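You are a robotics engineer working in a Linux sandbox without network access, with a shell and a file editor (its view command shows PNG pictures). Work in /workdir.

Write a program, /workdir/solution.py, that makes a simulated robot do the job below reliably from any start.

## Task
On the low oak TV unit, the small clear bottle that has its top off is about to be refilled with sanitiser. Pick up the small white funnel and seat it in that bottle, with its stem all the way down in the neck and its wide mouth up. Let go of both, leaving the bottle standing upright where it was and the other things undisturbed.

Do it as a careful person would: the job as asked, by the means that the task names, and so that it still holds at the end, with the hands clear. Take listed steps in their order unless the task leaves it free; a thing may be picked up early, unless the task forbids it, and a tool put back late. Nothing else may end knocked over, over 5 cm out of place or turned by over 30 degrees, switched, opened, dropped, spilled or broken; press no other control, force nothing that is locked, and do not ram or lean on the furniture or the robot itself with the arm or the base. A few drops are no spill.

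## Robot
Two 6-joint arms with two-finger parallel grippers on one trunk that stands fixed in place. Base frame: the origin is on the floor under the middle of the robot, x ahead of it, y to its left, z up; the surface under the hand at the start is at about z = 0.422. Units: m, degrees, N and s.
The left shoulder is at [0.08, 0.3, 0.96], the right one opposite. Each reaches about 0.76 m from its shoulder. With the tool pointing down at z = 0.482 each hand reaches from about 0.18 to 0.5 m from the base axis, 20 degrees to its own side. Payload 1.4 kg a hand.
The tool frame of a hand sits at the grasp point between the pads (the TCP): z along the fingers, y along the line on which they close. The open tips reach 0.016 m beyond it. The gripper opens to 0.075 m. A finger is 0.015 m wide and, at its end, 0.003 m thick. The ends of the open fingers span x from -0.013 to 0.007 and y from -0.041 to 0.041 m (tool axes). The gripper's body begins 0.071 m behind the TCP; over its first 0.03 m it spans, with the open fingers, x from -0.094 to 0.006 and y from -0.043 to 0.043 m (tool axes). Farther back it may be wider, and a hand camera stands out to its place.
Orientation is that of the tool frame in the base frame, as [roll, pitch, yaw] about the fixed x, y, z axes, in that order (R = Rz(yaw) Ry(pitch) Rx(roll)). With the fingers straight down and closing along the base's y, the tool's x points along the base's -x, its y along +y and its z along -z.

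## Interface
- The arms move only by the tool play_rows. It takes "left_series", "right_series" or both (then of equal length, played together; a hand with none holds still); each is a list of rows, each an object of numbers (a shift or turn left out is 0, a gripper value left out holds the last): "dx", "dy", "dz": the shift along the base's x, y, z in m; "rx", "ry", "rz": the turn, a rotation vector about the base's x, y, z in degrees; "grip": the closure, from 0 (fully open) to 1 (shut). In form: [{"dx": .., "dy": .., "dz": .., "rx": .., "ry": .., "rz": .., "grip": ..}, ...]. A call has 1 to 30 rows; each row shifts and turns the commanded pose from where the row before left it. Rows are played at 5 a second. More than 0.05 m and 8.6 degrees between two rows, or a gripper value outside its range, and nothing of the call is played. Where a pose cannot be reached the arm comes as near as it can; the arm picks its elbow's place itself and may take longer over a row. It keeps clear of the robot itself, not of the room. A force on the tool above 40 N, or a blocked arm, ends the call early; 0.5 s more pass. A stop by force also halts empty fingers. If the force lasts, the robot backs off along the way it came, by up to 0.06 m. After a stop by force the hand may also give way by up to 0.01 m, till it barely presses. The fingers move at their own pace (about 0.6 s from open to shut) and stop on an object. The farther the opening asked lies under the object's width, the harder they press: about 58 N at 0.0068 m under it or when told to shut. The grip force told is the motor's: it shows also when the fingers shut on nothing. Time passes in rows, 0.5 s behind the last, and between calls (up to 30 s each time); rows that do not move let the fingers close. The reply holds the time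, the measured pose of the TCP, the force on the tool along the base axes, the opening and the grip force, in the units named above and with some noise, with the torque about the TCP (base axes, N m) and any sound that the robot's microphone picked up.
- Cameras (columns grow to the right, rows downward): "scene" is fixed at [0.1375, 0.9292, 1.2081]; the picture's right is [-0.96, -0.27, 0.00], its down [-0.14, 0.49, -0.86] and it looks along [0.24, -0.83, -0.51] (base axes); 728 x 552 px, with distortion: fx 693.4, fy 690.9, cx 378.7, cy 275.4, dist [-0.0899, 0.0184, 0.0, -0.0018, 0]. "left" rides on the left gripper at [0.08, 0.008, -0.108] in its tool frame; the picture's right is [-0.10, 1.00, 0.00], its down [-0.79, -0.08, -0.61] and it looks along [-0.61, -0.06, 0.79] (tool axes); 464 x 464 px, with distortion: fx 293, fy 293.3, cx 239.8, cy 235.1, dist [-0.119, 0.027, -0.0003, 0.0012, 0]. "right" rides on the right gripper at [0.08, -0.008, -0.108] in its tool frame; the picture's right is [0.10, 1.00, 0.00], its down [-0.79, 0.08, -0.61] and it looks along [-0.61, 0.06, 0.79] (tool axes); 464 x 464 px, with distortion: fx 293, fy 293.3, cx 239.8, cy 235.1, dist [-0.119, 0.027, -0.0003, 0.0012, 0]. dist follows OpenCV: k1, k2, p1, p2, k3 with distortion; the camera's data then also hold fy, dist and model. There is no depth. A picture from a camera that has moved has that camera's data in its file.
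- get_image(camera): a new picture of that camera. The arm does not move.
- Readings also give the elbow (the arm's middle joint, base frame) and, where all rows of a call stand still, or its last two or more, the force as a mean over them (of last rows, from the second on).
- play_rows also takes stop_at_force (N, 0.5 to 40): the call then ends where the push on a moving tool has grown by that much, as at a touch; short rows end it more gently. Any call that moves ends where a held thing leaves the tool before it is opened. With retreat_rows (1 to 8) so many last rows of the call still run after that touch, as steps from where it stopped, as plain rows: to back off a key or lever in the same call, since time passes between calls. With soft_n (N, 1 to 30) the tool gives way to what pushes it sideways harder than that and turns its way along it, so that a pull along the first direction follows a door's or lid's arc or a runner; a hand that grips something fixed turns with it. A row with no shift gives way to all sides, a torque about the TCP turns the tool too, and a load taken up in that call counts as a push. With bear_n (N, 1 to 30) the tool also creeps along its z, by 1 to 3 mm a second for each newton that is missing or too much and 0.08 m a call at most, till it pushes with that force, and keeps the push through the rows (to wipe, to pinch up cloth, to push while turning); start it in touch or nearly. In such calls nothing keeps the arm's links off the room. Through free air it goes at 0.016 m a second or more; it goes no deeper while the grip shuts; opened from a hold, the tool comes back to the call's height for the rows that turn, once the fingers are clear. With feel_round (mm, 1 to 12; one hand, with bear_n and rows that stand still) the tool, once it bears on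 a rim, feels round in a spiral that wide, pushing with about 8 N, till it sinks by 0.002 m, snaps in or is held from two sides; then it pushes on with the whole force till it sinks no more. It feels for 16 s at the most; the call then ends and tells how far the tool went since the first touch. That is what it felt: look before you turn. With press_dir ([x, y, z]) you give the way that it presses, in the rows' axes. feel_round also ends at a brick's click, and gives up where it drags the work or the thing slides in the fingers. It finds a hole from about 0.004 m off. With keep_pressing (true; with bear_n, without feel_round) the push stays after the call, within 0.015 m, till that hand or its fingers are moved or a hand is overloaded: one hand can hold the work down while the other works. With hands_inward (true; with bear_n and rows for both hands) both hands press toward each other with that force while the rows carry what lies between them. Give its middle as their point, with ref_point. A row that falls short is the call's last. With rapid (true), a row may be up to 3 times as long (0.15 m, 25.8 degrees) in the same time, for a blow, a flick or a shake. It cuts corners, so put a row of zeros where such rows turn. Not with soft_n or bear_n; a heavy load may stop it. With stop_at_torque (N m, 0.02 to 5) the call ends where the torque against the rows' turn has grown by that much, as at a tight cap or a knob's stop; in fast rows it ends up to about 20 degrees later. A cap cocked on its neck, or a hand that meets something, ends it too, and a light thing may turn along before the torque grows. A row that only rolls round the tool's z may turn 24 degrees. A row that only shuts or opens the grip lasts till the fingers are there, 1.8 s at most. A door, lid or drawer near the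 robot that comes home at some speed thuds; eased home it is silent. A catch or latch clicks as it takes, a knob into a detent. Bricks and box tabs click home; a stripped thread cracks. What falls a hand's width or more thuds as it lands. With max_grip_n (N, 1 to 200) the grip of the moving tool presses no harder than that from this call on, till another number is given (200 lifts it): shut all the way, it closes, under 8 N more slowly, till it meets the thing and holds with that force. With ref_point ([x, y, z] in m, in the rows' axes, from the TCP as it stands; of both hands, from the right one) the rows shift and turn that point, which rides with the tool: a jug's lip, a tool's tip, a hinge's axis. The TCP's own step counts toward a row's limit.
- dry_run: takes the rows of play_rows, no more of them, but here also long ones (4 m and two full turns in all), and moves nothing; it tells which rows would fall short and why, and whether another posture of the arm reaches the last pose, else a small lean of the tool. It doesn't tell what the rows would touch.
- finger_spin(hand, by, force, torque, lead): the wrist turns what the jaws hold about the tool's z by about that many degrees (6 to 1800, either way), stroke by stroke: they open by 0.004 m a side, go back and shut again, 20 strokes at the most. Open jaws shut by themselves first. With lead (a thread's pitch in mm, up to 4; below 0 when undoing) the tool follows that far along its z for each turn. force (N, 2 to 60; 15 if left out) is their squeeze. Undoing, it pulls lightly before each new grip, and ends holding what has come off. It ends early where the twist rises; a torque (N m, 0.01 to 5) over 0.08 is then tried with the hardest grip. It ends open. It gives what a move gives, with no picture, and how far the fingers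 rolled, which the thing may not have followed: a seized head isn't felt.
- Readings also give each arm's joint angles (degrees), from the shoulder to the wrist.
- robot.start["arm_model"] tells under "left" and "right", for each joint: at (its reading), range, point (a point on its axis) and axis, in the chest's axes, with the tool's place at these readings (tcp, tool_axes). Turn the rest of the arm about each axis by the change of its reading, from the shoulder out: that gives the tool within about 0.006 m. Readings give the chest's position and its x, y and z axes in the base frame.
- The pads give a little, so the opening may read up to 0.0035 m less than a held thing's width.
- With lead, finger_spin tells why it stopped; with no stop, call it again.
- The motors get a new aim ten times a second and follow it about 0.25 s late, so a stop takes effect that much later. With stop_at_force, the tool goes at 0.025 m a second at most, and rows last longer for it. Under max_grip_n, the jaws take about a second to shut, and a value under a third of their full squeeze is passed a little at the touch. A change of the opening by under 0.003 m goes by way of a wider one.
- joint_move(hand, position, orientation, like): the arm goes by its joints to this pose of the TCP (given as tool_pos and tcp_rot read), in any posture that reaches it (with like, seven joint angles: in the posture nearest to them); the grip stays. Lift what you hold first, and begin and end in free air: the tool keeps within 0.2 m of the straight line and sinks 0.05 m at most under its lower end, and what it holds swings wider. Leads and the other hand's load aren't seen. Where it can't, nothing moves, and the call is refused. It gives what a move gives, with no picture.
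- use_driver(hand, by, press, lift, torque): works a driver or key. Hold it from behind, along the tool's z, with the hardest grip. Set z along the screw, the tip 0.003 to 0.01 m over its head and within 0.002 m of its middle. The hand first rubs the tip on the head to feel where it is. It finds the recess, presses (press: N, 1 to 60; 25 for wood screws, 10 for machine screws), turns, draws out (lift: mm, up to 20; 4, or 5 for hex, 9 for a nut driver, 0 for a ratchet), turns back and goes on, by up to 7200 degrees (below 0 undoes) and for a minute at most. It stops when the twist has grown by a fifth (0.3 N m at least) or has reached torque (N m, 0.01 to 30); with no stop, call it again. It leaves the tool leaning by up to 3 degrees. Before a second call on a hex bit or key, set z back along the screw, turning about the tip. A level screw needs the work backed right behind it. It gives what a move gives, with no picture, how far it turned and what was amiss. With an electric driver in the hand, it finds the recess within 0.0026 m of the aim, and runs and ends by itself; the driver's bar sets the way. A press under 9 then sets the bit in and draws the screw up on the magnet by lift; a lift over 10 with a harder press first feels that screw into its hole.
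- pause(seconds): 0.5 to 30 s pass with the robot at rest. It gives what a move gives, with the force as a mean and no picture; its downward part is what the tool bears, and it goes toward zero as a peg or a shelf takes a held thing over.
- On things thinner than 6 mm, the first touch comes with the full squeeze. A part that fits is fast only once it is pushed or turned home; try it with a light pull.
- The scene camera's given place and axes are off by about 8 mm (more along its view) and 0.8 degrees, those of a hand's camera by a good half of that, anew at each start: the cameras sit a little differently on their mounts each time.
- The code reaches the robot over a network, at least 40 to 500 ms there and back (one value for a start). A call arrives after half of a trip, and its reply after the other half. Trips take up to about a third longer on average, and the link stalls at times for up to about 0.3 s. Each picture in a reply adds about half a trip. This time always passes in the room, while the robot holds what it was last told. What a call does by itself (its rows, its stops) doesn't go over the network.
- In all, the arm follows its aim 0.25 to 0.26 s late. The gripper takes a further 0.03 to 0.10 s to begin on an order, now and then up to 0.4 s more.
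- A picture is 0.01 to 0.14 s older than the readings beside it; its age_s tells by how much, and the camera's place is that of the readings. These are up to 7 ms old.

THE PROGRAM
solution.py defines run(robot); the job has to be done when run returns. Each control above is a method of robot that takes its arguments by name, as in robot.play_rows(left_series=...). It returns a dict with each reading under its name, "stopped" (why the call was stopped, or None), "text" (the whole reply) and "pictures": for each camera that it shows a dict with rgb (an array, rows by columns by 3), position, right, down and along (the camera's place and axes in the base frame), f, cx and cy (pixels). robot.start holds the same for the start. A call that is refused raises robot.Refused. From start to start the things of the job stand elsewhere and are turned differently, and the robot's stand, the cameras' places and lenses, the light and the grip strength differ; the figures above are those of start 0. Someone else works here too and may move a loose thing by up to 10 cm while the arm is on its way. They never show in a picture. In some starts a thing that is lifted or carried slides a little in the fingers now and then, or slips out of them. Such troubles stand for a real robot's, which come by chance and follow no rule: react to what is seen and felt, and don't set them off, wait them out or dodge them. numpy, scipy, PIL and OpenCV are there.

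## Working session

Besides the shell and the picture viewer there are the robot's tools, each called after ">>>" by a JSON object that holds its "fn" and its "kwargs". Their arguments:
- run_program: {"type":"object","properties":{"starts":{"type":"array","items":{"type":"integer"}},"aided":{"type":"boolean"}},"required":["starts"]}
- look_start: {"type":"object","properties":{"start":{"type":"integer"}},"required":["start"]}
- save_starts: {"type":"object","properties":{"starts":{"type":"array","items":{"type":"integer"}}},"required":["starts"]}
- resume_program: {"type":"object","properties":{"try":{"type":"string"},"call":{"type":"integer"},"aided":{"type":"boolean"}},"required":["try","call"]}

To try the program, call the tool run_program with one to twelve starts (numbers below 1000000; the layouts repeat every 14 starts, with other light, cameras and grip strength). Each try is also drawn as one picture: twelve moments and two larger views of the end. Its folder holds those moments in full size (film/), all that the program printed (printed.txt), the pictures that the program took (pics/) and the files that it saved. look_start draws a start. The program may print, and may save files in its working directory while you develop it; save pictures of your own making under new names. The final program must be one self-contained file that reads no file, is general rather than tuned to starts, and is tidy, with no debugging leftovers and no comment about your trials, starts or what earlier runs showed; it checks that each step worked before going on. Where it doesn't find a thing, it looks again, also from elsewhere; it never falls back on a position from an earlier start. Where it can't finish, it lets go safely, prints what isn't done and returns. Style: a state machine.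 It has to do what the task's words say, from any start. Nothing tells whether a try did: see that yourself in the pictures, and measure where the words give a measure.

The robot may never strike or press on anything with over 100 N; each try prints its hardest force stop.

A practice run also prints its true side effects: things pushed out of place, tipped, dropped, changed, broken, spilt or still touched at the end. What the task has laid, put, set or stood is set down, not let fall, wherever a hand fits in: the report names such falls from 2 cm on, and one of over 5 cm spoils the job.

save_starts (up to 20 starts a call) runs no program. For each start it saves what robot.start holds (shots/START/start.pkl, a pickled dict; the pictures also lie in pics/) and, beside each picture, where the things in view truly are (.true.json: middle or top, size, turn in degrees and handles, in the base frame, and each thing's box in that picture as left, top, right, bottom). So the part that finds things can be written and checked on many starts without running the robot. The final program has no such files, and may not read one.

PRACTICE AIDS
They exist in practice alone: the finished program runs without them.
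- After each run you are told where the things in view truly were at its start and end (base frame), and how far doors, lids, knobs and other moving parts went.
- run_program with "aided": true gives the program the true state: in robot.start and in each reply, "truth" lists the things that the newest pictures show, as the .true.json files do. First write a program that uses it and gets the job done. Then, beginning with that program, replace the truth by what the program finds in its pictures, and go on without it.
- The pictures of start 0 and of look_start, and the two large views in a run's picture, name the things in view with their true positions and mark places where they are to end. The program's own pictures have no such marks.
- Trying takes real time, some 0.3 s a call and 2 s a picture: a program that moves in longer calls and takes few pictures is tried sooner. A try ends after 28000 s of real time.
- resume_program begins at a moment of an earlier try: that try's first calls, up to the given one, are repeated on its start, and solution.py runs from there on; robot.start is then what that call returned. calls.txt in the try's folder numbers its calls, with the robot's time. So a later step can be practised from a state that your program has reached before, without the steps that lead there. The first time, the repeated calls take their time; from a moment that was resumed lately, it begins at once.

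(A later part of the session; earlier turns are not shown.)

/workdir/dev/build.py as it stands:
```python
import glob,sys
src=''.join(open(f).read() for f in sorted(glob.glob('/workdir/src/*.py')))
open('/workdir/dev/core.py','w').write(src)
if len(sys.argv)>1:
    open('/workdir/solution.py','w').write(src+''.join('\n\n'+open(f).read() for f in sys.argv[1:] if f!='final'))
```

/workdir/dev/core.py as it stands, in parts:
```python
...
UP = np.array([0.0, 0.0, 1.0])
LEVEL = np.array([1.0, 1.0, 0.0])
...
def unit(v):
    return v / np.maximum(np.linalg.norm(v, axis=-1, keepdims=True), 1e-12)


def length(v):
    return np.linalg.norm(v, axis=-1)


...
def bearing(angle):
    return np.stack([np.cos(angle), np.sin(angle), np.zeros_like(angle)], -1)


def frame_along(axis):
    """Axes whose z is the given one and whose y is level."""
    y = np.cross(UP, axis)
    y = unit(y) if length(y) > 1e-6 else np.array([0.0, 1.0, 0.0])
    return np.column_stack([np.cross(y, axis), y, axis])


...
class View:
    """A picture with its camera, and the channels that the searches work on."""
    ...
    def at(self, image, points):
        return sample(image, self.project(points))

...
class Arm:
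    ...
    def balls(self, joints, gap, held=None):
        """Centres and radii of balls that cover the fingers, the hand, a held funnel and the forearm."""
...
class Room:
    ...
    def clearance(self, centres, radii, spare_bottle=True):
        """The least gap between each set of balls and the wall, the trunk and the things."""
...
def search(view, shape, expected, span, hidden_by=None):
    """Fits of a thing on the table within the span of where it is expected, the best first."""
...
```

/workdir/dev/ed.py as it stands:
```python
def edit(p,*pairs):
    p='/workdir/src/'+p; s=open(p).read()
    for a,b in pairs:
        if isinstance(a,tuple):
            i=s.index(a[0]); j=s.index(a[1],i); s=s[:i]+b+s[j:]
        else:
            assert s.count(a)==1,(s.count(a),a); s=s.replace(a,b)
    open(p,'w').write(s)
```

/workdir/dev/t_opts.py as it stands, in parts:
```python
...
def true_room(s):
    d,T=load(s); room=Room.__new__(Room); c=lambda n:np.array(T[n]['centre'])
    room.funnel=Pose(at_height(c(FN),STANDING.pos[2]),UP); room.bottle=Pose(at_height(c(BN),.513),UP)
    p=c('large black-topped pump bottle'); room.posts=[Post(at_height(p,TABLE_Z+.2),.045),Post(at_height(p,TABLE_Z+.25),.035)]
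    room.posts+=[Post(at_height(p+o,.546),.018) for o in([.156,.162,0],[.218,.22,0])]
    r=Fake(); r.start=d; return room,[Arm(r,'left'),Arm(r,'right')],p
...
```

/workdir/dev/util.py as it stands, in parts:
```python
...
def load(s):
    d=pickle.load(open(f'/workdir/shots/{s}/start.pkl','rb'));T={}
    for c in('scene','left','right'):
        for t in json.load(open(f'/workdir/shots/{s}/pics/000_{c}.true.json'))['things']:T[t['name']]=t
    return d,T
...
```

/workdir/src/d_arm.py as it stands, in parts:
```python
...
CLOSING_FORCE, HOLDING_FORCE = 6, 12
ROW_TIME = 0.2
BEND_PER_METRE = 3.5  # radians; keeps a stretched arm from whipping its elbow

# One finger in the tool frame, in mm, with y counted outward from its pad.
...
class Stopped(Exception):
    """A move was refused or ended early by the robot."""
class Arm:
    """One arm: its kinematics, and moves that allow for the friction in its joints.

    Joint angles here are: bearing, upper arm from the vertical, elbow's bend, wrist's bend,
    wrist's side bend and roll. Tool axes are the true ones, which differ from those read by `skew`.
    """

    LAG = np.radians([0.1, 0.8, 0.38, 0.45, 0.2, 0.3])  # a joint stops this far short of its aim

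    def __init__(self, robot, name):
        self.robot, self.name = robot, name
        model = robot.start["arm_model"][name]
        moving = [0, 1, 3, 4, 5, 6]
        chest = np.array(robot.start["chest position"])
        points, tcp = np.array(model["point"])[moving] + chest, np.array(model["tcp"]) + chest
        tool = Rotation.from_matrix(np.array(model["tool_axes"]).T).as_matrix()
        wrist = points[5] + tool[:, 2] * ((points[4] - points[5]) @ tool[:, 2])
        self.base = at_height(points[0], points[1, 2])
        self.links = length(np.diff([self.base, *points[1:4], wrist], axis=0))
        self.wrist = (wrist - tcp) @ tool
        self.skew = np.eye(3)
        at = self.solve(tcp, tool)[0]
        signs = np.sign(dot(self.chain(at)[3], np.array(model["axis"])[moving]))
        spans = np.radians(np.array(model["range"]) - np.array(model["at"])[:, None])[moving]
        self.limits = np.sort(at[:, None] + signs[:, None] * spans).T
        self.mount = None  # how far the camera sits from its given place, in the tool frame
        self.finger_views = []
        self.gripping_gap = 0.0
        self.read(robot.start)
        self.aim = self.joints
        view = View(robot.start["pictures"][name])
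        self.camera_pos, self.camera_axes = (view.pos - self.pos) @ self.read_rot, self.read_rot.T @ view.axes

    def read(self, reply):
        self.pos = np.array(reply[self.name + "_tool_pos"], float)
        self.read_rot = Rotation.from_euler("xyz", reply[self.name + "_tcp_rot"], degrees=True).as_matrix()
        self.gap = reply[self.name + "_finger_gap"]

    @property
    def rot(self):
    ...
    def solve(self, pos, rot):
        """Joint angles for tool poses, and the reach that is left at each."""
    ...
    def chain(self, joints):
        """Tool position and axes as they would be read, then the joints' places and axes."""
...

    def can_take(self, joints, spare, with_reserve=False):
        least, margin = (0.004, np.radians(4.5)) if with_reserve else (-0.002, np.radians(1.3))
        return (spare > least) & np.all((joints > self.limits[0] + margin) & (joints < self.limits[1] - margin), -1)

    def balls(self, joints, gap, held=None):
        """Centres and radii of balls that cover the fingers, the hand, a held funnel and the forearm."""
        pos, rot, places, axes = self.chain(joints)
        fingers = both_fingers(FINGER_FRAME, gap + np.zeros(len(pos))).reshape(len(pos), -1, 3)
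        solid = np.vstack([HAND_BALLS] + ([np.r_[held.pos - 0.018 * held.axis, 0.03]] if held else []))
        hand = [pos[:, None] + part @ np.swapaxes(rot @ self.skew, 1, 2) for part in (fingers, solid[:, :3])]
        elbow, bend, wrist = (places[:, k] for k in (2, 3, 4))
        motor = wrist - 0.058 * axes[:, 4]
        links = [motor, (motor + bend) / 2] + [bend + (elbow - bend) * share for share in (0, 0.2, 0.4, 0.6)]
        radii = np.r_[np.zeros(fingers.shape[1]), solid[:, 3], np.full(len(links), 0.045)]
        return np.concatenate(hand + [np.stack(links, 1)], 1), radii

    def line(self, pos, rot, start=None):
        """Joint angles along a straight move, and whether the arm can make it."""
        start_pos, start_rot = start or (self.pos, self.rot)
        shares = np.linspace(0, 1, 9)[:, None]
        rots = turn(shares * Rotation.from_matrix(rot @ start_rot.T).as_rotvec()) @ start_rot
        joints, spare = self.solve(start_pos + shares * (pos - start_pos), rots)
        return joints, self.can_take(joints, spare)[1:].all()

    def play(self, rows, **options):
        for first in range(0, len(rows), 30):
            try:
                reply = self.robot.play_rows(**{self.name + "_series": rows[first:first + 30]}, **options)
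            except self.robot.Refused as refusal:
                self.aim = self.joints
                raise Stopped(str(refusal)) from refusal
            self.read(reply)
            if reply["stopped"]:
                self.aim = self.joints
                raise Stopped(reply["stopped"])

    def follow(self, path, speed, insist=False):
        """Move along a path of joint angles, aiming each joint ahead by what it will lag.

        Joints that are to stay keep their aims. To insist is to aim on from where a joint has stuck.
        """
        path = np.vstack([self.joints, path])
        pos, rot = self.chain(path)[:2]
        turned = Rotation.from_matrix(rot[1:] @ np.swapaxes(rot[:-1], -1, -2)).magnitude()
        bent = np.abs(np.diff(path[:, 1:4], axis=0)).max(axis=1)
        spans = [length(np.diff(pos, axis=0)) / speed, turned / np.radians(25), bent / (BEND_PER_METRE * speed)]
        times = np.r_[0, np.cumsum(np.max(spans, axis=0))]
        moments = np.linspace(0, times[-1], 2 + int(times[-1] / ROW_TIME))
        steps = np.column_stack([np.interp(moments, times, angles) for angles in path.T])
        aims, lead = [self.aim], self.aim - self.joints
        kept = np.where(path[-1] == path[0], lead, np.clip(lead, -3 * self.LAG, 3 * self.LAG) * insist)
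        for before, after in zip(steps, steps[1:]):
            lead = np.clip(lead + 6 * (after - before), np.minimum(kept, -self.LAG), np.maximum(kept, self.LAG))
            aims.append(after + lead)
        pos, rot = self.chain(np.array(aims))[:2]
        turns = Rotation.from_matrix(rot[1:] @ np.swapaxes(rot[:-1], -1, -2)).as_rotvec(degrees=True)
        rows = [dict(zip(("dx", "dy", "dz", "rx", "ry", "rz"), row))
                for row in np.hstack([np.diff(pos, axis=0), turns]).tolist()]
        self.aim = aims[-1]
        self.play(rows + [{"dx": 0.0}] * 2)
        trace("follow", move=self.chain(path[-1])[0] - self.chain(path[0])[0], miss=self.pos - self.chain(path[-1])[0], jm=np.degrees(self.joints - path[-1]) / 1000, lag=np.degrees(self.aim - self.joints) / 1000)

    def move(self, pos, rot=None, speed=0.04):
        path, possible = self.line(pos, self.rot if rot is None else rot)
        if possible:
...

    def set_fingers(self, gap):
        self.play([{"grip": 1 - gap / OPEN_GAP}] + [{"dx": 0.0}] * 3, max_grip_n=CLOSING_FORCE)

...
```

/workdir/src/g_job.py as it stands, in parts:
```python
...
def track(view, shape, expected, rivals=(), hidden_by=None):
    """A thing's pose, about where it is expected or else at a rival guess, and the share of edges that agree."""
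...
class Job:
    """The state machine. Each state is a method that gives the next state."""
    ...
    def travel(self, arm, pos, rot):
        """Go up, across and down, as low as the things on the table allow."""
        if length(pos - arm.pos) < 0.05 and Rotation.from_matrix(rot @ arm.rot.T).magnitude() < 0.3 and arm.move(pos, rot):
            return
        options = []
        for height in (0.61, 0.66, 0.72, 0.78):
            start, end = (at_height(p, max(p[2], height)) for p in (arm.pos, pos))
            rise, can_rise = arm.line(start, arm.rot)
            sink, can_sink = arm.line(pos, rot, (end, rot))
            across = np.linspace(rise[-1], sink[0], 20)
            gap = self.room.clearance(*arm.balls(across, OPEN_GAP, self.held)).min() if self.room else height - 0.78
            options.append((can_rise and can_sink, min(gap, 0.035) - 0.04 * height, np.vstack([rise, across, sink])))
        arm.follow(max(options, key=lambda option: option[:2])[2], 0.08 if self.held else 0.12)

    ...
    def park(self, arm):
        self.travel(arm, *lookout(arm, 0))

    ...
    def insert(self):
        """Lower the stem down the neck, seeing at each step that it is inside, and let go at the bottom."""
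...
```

```bash
cd /workdir; cp src/*.py dev/old/src_ctx6a/ && cat > /tmp/e.py <<'E'
import sys; sys.path.insert(0,'/workdir/dev')
from ed import edit
edit('d_arm.py',
("""    LAG = np.radians([0.1, 0.8, 0.38, 0.45, 0.2, 0.3])  # a joint stops this far short of its aim
""","""    LAG = np.radians([0.17, 0.8, 0.33, 0.45, 0.3, 0.35])  # a joint stops this far short of its aim
    MOST_LEAD = np.radians([0.5, 2.0, 1.5, 1.5, 1.0, 1.0])  # and is never aimed farther ahead than this
    NIMBLENESS = np.array([0.0, 0.0, 0.15, 1.0, 1.0, 0.0])  # how much each is used for the smallest moves
"""),
("""        self.gap = reply[self.name + "_finger_gap"]
""","""        self.gap = reply[self.name + "_finger_gap"]
        self.motors = list(reply[self.name + "_joint angles"])
"""),
(("    def can_take","    def balls"),'''    def can_take(self, joints, spare, with_reserve=False):
        least, margin = (0.004, np.radians(4.5)) if with_reserve else (-0.002, np.radians(1.3))
        toward_chest = joints[..., 1] / 2 - joints[..., 0] * np.sign(self.base[1])
        in_range = np.all((joints > self.limits[0] + margin) & (joints < self.limits[1] - margin), -1)
        return (spare > least) & in_range & (toward_chest < np.radians(104) - margin)

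    def levers(self, joints, point):
        """How a point in the tool frame moves for each radian of each joint, and how the tool turns."""
        pos, rot, places, axes = self.chain(joints)
        return np.cross(axes, pos + rot @ self.skew @ point - places), axes

'''),
(("    def play(","    def set_fingers"),'''    def play(self, rows, **options):
        for first in range(0, len(rows), 30):
            try:
                reply = self.robot.play_rows(**{self.name + "_series": rows[first:first + 30]}, **options)
            except self.robot.Refused as refusal:
                self.aim, self.aim_known = self.joints, False
                raise Stopped(str(refusal)) from refusal
            self.read(reply)
            if reply["stopped"] or "out of reach" in reply["text"]:
                self.aim, self.aim_known = self.joints, False
                raise Stopped(reply["stopped"] or "out of reach")

    def settle_aim(self):
        """Command the pose that the hand has, in free air; only then is it known exactly what the motors aim at."""
        joints, angles = self.joints, Rotation.from_matrix(self.read_rot).as_euler("xyz", degrees=True)
        try:
            self.read(self.robot.joint_move(hand=self.name, position=self.pos.tolist(),
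                                            orientation=angles.tolist(), like=self.motors))
        except self.robot.Refused:
            return
        self.aim, self.aim_known = joints, True

    def follow(self, path, speed, creeping=False):
        """Move along a path of joint angles, aiming each joint ahead by what it will lag.

        When creeping, less lag is assumed, but a joint that has stuck is aimed on from its last aim.
        """
        path = np.vstack([self.joints, path])
        pos, rot = self.chain(path)[:2]
        turned = Rotation.from_matrix(rot[1:] @ np.swapaxes(rot[:-1], -1, -2)).magnitude()
        bent = np.abs(np.diff(path[:, 1:4], axis=0)).max(axis=1)
        spans = [length(np.diff(pos, axis=0)) / speed, turned / np.radians(25), bent / (BEND_PER_METRE * speed)]
        times = np.r_[0, np.cumsum(np.max(spans, axis=0))]
        moments = np.linspace(0, times[-1], 2 + int(times[-1] / ROW_TIME))
        steps = np.column_stack([np.interp(moments, times, angles) for angles in path.T])
        aims, lead = [self.aim], self.aim - self.joints
        kept, lag = (np.clip(lead, -self.MOST_LEAD, self.MOST_LEAD), self.LAG * CREEP_LAG) if creeping else (0, self.LAG)
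        for before, after in zip(steps, steps[1:]):
            lead = np.clip(lead + 6 * (after - before), np.minimum(kept, -lag), np.maximum(kept, lag))
            aims.append(after + lead)
        pos, rot = self.chain(np.array(aims))[:2]
        turns = Rotation.from_matrix(rot[1:] @ np.swapaxes(rot[:-1], -1, -2)).as_rotvec(degrees=True)
        rows = [dict(zip(("dx", "dy", "dz", "rx", "ry", "rz"), row))
                for row in np.hstack([np.diff(pos, axis=0), turns]).tolist()]
        self.aim = aims[-1]
        self.play(rows + [{"dx": 0.0}] * 2)
        trace("follow", move=self.chain(path[-1])[0] - self.chain(path[0])[0], miss=self.pos - self.chain(path[-1])[0], jm=np.degrees(self.joints - path[-1]) / 1000, lag=np.degrees(self.aim - self.joints) / 1000)

    def move(self, pos, rot, speed=0.04):
        path, possible = self.line(pos, rot)
        if possible:
            self.follow(path, speed)
        return possible

    def shift(self, by, point=np.zeros(3), speed=0.04):
        """Move a point of the tool frame straight. Near full stretch the tool tilts a little to spare the elbow."""
        path = [self.joints]
        for _ in range(12):
            levers, axes = self.levers(path[-1], point)
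            shares = np.linalg.solve(np.eye(6) + 10 * axes @ axes.T, levers)
            path.append(path[-1] + shares @ np.linalg.solve(levers.T @ shares, by / 12))
        possible = self.can_take(path[-1], 0)
        if possible:
            self.follow(path, speed)
        return possible

    def creep(self, point, by, ways, drop=0.0):
        """Move such a point slightly along two ways, and lower it along its arc round the shoulder."""
        levers = self.levers(self.joints, point)[0]
        shares = self.NIMBLENESS[:, None] * (levers @ ways)
        change = shares @ np.linalg.solve(ways.T @ levers.T @ shares + 4e-4 * np.eye(2), by @ ways)
        change[1] = -drop / levers[1, 2]
        self.follow(self.joints + change, 0.03, creeping=True)

    def trim(self, point, target, ways, tolerance):
        """Creep till such a point is at the target, along two ways."""
        for _ in range(6):
            miss = target - self.pos - self.rot @ point
            if length(miss @ ways) < tolerance:
                break
            self.creep(point, 0.8 * miss, ways)

'''),
("        self.aim = self.joints\n        view = View(robot.start","        self.aim, self.aim_known = self.joints, False\n        view = View(robot.start"),
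("ROW_TIME = 0.2\n","ROW_TIME = 0.2\nCREEP_LAG = 0.5\n"))
E
python3 /tmp/e.py && cat > dev/exp5.py <<'E'
def trace(*a, **k): pass
def run(robot):
    import pickle
    global CREEP_LAG
    job = Job(robot); log = []
    for a in job.arms: a.settle_aim(); job.park(a)
    a = job.arms[1]; rng = np.random.default_rng(2); local = np.array([0.028, 0.0, 0.038]); tip = lambda: a.pos + a.rot @ local
    for q in ([-5, 85, 27, 25, 0, -20], [-5, 72, 50, 15, 0, 0], [-5, 50, 100, -8, 0, 0]):
        q = np.radians(q); a.follow(np.linspace(a.joints, q, 20), 0.1); pos, rot = a.chain(q)[:2]
        neck = pos + rot @ local - UP * 0.014; print(neck)
        for trial in range(6):
            for mode, nimble, CREEP_LAG in (("side", [0, 0, .15, 1, 1, 0], .5), ("bearing", [1, 0, .15, 1, 0, 0], .5), ("side0", [0, 0, .15, 1, 1, 0], 0.0)):
                a.NIMBLENESS = np.array(nimble, float)
                a.move(pos + UP * 0.012, rot); a.move(pos + rng.normal(0, .002, 3) * LEVEL, rot); track = []
                for step in range(25):
                    way = unit(a.levers(a.joints, local)[0][1]); across = frame_along(way)[:, :2]
                    miss = neck - tip(); height = -miss[2]; track.append(np.r_[miss @ across, height])
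                    if height < -0.003: break
                    if height < 0.0015: a.creep(local, 0 * UP, across, 0.003)
                    elif length(miss @ across) > 0.0035: a.shift(miss + way * 0.008 / way[2], local, 0.02)
                    else:
                        centred = length(miss @ across) < 0.0008 + 0.00003 * step
                        drop = 0.004 if centred else height - np.clip(height, 0.005, 0.009)
                        a.creep(local, 0.7 * miss, across, drop)
                log.append((round(np.degrees(q[2])), mode, np.array(track) * 1000))
    pickle.dump(log, open("exp.pkl", "wb"))
E
sed -i 's/arm.move(pos, rot):/arm.move(pos, rot):/' src/g_job.py; python3 dev/build.py dev/exp5.py; cat > dev/t_exp5.py <<'E'
import pickle,sys,numpy as np
np.set_printoptions(precision=1,suppress=True,linewidth=200)
L=pickle.load(open(f'/workdir/runs/{sys.argv[1]}/exp.pkl','rb'))
for key in sorted({l[:2] for l in L}):
    T=[l[2] for l in L if l[:2]==key]; c=[]
    for t in T:
        i=np.argmax(t[:,2]<0); c.append(t[i,:2] if t[i,2]<0 else [9,9])
    c=np.array(c); print(key,'steps',[len(t) for t in T],'u',c[:,0],'lat',c[:,1],'end',np.array([t[-1,2] for t in T]))
if len(sys.argv)>2:
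    for l in [l for l in L if l[0]==int(sys.argv[2]) and l[1]==sys.argv[3]][:3]: print(l[2].T)
E
```

```text
(no output)
```

>>> {"fn": "run_program", "kwargs": {"starts": [27], "aided": true}}

```text
start 27: the program crashed; ended at 11 s after 5 calls; force stops 0; side effects: none; picture: runs/018_start27/film.png
truly, at the start (base frame, m): small funnel middle [0.504, 0.022, 0.445], turned 142.0 degrees; small white-topped spray bottle middle [0.639, -0.097, 0.467], turned -24.0 degrees; large black pump head middle [0.444, -0.193, 0.654], slid to -0.0 (shut 0.0, open 0.014); large black pump top middle [0.441, -0.199, 0.531], turned 165.0 degrees; large black-topped pump bottle middle [0.441, -0.199, 0.52], turned 165.0 degrees; small pink pump middle [0.6, -0.04, 0.533], slid to -0.0 (shut 0.0, open 0.006); pink pump top middle [0.596, -0.037, 0.474], turned -41.0 degrees; small pink-topped lotion bottle middle [0.596, -0.037, 0.467], turned -41.0 degrees; pink spray button middle [0.658, 0.022, 0.533], slid to -0.0 (shut 0.0, open 0.005); clear spray cover middle [0.658, 0.022, 0.529], turned -35.0 degrees; pink spray top middle [0.658, 0.022, 0.475], turned -35.0 degrees
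truly, at the end (base frame, m): small funnel middle [0.504, 0.022, 0.445], turned 142.0 degrees; small white-topped spray bottle middle [0.639, -0.097, 0.467], turned -24.0 degrees; large black pump head middle [0.444, -0.193, 0.654], slid to -0.0 (shut 0.0, open 0.014); large black pump top middle [0.441, -0.199, 0.531], turned 165.0 degrees; large black-topped pump bottle middle [0.441, -0.199, 0.52], turned 165.0 degrees; small pink pump middle [0.6, -0.04, 0.533], slid to -0.0 (shut 0.0, open 0.006); pink pump top middle [0.596, -0.037, 0.474], turned -41.0 degrees; small pink-topped lotion bottle middle [0.596, -0.037, 0.467], turned -41.0 degrees; pink spray button middle [0.658, 0.022, 0.533], slid to -0.0 (shut 0.0, open 0.005); clear spray cover middle [0.658, 0.022, 0.529], turned -35.0 degrees; pink spray top middle [0.658, 0.022, 0.475], turned -35.0 degrees; small pink-topped spray bottle middle [0.658, 0.022, 0.467], turned -35.0 degrees
truly, parts that move: large black pump head slides from 0 (shut) to 14 (open) mm: -0 at the start, -0 to -0 on the way, -0 at the end; small pink pump slides from 0 (shut) to 6 (open) mm: -0 at the start, -0 to -0 on the way, -0 at the end; pink spray button slides from 0 (shut) to 5 (open) mm: -0 at the start, -0 to -0 on the way, -0 at the end
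Traceback (most recent call last):
  File "solution.py", line 1419, in run
    q = np.radians(q); a.follow(np.linspace(a.joints, q, 20), 0.1); pos, rot = a.chain(q)[:2]
                       ~~~~~~~~^^^^^^^^^^^^^^^^^^^^^^^^^^^^^^^^^^^
  File "solution.py", line 600, in follow
    self.play(rows + [{"dx": 0.0}] * 2)
    ~~~~~~~~~^^^^^^^^^^^^^^^^^^^^^^^^^^
  File "solution.py", line 565, in play
    raise Stopped(reply["stopped"] or "out of reach")
<run_path>.Stopped: stopped in row 17 (right hand): the arm was blocked; the commanded pose is now the measured one
```

```bash
cd /workdir && python3 dev/t_exp5.py 018_start27 27 side
```

```text
Traceback (most recent call last):
  File "/workdir/dev/t_exp5.py", line 3, in <module>
    L=pickle.load(open(f'/workdir/runs/{sys.argv[1]}/exp.pkl','rb'))
                  ~~~~^^^^^^^^^^^^^^^^^^^^^^^^^^^^^^^^^^^^^^^^^^^^^
FileNotFoundError: [Errno 2] No such file or directory: '/workdir/runs/018_start27/exp.pkl'
```

```bash
cd /workdir && sed -i 's/(\[-5, 85, 27, 25, 0, -20\], \[-5, 72, 50, 15, 0, 0\], \[-5, 50, 100, -8, 0, 0\])/([28, 85, 27, 25, 0, -20], [32, 70, 50, 15, 0, 0], [40, 42, 100, -3, 0, 0])/' dev/exp5.py && python3 dev/build.py dev/exp5.py && cd dev && python3 - <<'E'
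from t_opts import *
room,arms,p=true_room(13); away=bearing(np.radians(-45.)); room.wall=(away,.189+p@away); a=arms[1]
Q=np.radians([[28, 85, 27, 25, 0, -20], [32, 70, 50, 15, 0, 0], [40, 42, 100, -3, 0, 0]])
print(a.chain(Q)[0]*1000, room.clearance(*a.balls(Q,.075))*1000)
E
```

```text
[[641.5  -7.9 684.6]
 [590.4  31.4 723.2]
 [425.    6.2 747.3]] [ 85.7 118.1  97.1]
```

>>> {"fn": "run_program", "kwargs": {"starts": [27], "aided": true}}

```text
start 27: the program ran to its end; ended at 648 s after 474 calls; force stops 0; side effects: none; picture: runs/019_start27/film.png
truly, at the start (base frame, m): small funnel middle [0.504, 0.022, 0.445], turned 142.0 degrees; small white-topped spray bottle middle [0.639, -0.097, 0.467], turned -24.0 degrees; large black pump head middle [0.444, -0.193, 0.654], slid to -0.0 (shut 0.0, open 0.014); large black pump top middle [0.441, -0.199, 0.531], turned 165.0 degrees; large black-topped pump bottle middle [0.441, -0.199, 0.52], turned 165.0 degrees; small pink pump middle [0.6, -0.04, 0.533], slid to -0.0 (shut 0.0, open 0.006); pink pump top middle [0.596, -0.037, 0.474], turned -41.0 degrees; small pink-topped lotion bottle middle [0.596, -0.037, 0.467], turned -41.0 degrees; pink spray button middle [0.658, 0.022, 0.533], slid to -0.0 (shut 0.0, open 0.005); clear spray cover middle [0.658, 0.022, 0.529], turned -35.0 degrees; pink spray top middle [0.658, 0.022, 0.475], turned -35.0 degrees
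truly, at the end (base frame, m): small funnel middle [0.504, 0.022, 0.445], turned 142.0 degrees; small white-topped spray bottle middle [0.639, -0.097, 0.467], turned -24.0 degrees; large black pump head middle [0.444, -0.193, 0.654], slid to -0.0 (shut 0.0, open 0.014); large black pump top middle [0.441, -0.199, 0.531], turned 165.0 degrees; small pink pump middle [0.6, -0.04, 0.533], slid to -0.0 (shut 0.0, open 0.006); pink pump top middle [0.596, -0.037, 0.474], turned -41.0 degrees; large black-topped pump bottle middle [0.441, -0.199, 0.52], turned 165.0 degrees; pink spray button middle [0.658, 0.022, 0.533], slid to -0.0 (shut 0.0, open 0.005); clear spray cover middle [0.658, 0.022, 0.529], turned -35.0 degrees; small pink-topped lotion bottle middle [0.596, -0.037, 0.467], turned -41.0 degrees; pink spray top middle [0.658, 0.022, 0.475], turned -35.0 degrees; small pink-topped spray bottle middle [0.658, 0.022, 0.467], turned -35.0 degrees; white spray button middle [0.761, 0.057, 0.432], slid to -0.0 (shut 0.0, open 0.005)
truly, parts that move: large black pump head slides from 0 (shut) to 14 (open) mm: -0 at the start, -0 to -0 on the way, -0 at the end; small pink pump slides from 0 (shut) to 6 (open) mm: -0 at the start, -0 to -0 on the way, -0 at the end; pink spray button slides from 0 (shut) to 5 (open) mm: -0 at the start, -0 to -0 on the way, -0 at the end; white spray button slides from 0 (shut) to 5 (open) mm: -0 at the start, -0 to -0 on the way, -0 at the end
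[ 0.65178263 -0.0130889   0.62481547]
[0.59625403 0.03525831 0.66244111]
[0.42777151 0.00878873 0.68610564]
```

```bash
cd /workdir && python3 dev/t_exp5.py 019_start27 27 side
```

```text
(27, 'bearing') steps [11, 7, 8, 6, 6, 6] u [2.3 1.7 1.7 1.5 2.1 1.4] lat [ 0.   0.7 -0.4  0.4 -0.3 -0.3] end [-3.9 -4.3 -3.7 -4.  -4.4 -5.4]
(27, 'side') steps [7, 5, 7, 11, 10, 8] u [ 2.8  0.6  0.2 -0.3  1.4  0.3] lat [ 0.9 -0.5  0.7 -0.4  0.4 -0.2] end [-7.8 -3.8 -4.3 -5.9 -6.6 -7.6]
(27, 'side0') steps [9, 5, 7, 10, 4, 6] u [ 0.5  1.1  0.7 -0.7  1.4  0.8] lat [ 0.1 -0.7 -0.2  0.   0.1  0.1] end [-9.4 -5.1 -5.6 -4.  -5.2 -6.1]
(50, 'bearing') steps [7, 6, 7, 8, 10, 9] u [ 1.3 -0.7  0.2 -0.7  1.5  0.8] lat [ 0.5 -0.5 -0.2 -1.  -0.2 -0.5] end [-4.9 -3.8 -3.3 -3.2 -4.5 -5.3]
(50, 'side') steps [6, 8, 7, 9, 10, 9] u [ 0.3  0.9 -0.9  1.   0.4  0.2] lat [ 0.7 -0.1  0.2  0.5 -0.8 -0.1] end [-3.8 -3.4 -3.1 -3.5 -5.  -8.8]
(50, 'side0') steps [6, 9, 7, 7, 6, 8] u [-0.3  0.6  0.8 -0.5  0.4  0.1] lat [-0.2  0.3 -0.5 -0.3  0.5  0.4] end [-6.  -4.3 -3.2 -4.5 -3.2 -8.1]
(100, 'bearing') steps [10, 8, 9, 8, 7, 9] u [ 0.6  0.2  0.5  0.5  0.2 -0.2] lat [ 0.3  0.1 -0.6 -0.1  0.2 -0.4] end [-3.8 -3.9 -5.5 -7.  -8.2 -5.1]
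(100, 'side') steps [7, 5, 9, 7, 8, 6] u [ 0.3 -0.7 -0.7  0.3  1.8 -0. ] lat [-0.2  0.2  0.5 -0.4  0.9  0.1] end [-4.1 -3.1 -6.2 -5.1 -5.6 -3.7]
(100, 'side0') steps [8, 5, 9, 8, 10, 8] u [ 0.9 -0.1  0.7  0.9 -0.3  0.1] lat [0.4 0.1 1.2 0.2 0.1 0. ] end [-5.5 -3.7 -5.4 -3.1 -6.  -4.1]
[[ 6.1 -0.8 -0.5  0.6 -1.3  0.6  2.8]
 [-2.4  0.9  0.8  0.3 -0.4  0.8  0.9]
 [20.3 10.6  7.3  5.1  3.4  0.2 -7.8]]
[[ 3.9  0.3 -0.1  0.6 -0.4]
 [ 1.6 -0.6 -0.3 -0.5 -0.7]
 [23.7  7.8  5.1 -1.7 -3.8]]
[[ 6.   0.2 -1.1 -0.  -0.3  0.2  1.1]
 [-1.3  1.3  0.6  0.3  0.1  0.7  0.8]
 [18.   9.   9.9  8.3  5.8 -2.9 -4.3]]
```

```bash
cd /workdir && python3 - <<'E'
import re,glob,numpy as np
for f in sorted(glob.glob('runs/01[0145]*/trace.txt')):
    plan=None; prev=''
    for l in open(f):
        if l.startswith('  plan (') and prev=='reach': plan=l
        if l.startswith('=='):
            st=l.split()[1]
            if st=='carry' and prev=='grip':
                m=re.search(r"'(.)', '\[(.*?)\]', '\[(.*?)\]'",plan); ax=np.array(m.group(3).split(),float)/100
                h=re.search(r'gap (\S+) held \[(.*?)\]<yaw (\S+) tilt (\S+)>',l); y,t=np.radians([float(h.group(3)),float(h.group(4))]); a=np.array([np.sin(t)*np.cos(y),np.sin(t)*np.sin(y),np.cos(t)])
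                g=lambda a:'slant %4.0f side %4.0f'%(np.degrees(np.arctan2(-a[0],-a[2])),np.degrees(np.arcsin(a[1])))
                print(f[5:16],m.group(1),g(ax),'->',g(a),'dpos',(np.array(h.group(2).split(),float)-np.array(m.group(2).split(),float)).round(1),'gap',h.group(1))
            prev=st
E
```

```text
010_start11 A slant   46 side    0 -> slant   46 side   -0 dpos [-2.3  0.3  2. ] gap 45.9
010_start14 A slant   30 side    0 -> slant   30 side    0 dpos [-2.1  0.1  0.7] gap 46.2
010_start15 A slant   42 side    0 -> slant   42 side   -1 dpos [-1.7  0.1 -1. ] gap 45.9
010_start16 B slant   18 side  -32 -> slant   18 side  -26 dpos [-0.3 -0.1 -1.4] gap 3.9
010_start16 A slant   42 side    0 -> slant   41 side   -0 dpos [-0.3  0.5 -0.1] gap 44.3
010_start18 A slant   42 side    0 -> slant   42 side    0 dpos [ 0.  -0.2  2.5] gap 46.2
010_start19 A slant   30 side    0 -> slant   30 side    1 dpos [-1.4 -0.2  0.9] gap 45.0
010_start21 A slant   42 side    0 -> slant   42 side    0 dpos [-2.3  0.   1.2] gap 46.6
010_start8/ A slant   48 side    0 -> slant   48 side    1 dpos [ 3.2  0.3 -1.5] gap 46.6
011_start16 A slant   38 side    0 -> slant   38 side   -1 dpos [-1.8 -0.   1.5] gap 45.9
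011_start16 A slant   42 side    0 -> slant   43 side    0 dpos [0.  0.3 0.8] gap 46.4
011_start23 A slant   42 side    0 -> slant   40 side    4 dpos [-0.6  0.  -1.6] gap 46.3
011_start26 B slant   18 side   32 -> slant   17 side   23 dpos [ 0.8 -0.4 -2. ] gap 2.5
011_start27 A slant   42 side    0 -> slant   42 side    0 dpos [-1.7 -0.1  0.9] gap 45.4
011_start27 A slant   42 side    0 -> slant   42 side    0 dpos [1.8 0.2 0.3] gap 46.2
011_start30 A slant   38 side    0 -> slant   38 side   -0 dpos [-1.4 -0.   0.7] gap 44.7
011_start30 A slant   42 side    0 -> slant   42 side    1 dpos [-3.7  0.5  2.8] gap 44.5
011_start39 A slant   46 side    0 -> slant   46 side    1 dpos [-3.8 -0.1  2.1] gap 45.7
011_start39 B slant   18 side  -32 -> slant   21 side  -26 dpos [ 0.6  0.3 -4.8] gap 4.5
011_start41 B slant   18 side  -32 -> slant   12 side  -26 dpos [-0.5  0.3 -2.1] gap 4.3
011_start6/ A slant   42 side    0 -> slant   41 side   -1 dpos [-0.8 -0.3 -1.9] gap 46.2
014_start16 A slant   38 side    0 -> slant   39 side   -1 dpos [ 0.2 -0.2  1.2] gap 45.5
014_start16 A slant   38 side    0 -> slant   39 side    1 dpos [0.5 0.3 0. ] gap 44.7
014_start27 A slant   42 side    0 -> slant   41 side    0 dpos [-5.4  0.2  2.8] gap 44.7
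014_start39 A slant   46 side    0 -> slant   47 side    1 dpos [-1.1  0.   2.9] gap 45.9
014_start39 B slant    8 side  -32 -> slant    6 side  -26 dpos [ 0.4  0.1 -2.4] gap 4.5
014_start6/ B slant    8 side  -32 -> slant    7 side  -28 dpos [-1.3  0.6  1. ] gap 3.6
015_start16 A slant   38 side    0 -> slant   39 side   -1 dpos [ 0.6 -0.   0.2] gap 45.4
015_start16 A slant   42 side    0 -> slant   42 side    1 dpos [-3.8  0.8  0.9] gap 45.9
015_start17 A slant  108 side    0 -> slant  109 side    0 dpos [ 0.7  0.2 -3.1] gap 46.8
015_start17 B slant   48 side   32 -> slant   48 side   32 dpos [ 1.3 -1.2 -0.7] gap 4.8
015_start20 B slant    8 side   32 -> slant    7 side   28 dpos [ 1.1 -0.3 -2.1] gap 4.0
015_start22 A slant   38 side    0 -> slant   39 side    0 dpos [-2.8  0.4 -0.2] gap 45.6
015_start25 A slant   46 side    0 -> slant   46 side    0 dpos [-2.8  0.2  2.2] gap 45.3
015_start27 B slant   18 side  -32 -> slant   13 side  -25 dpos [ 0.   0.1 -2.1] gap 4.6
015_start6/ A slant   46 side    0 -> slant   46 side   -1 dpos [-2.5 -0.4 -1.4] gap 45.6
```

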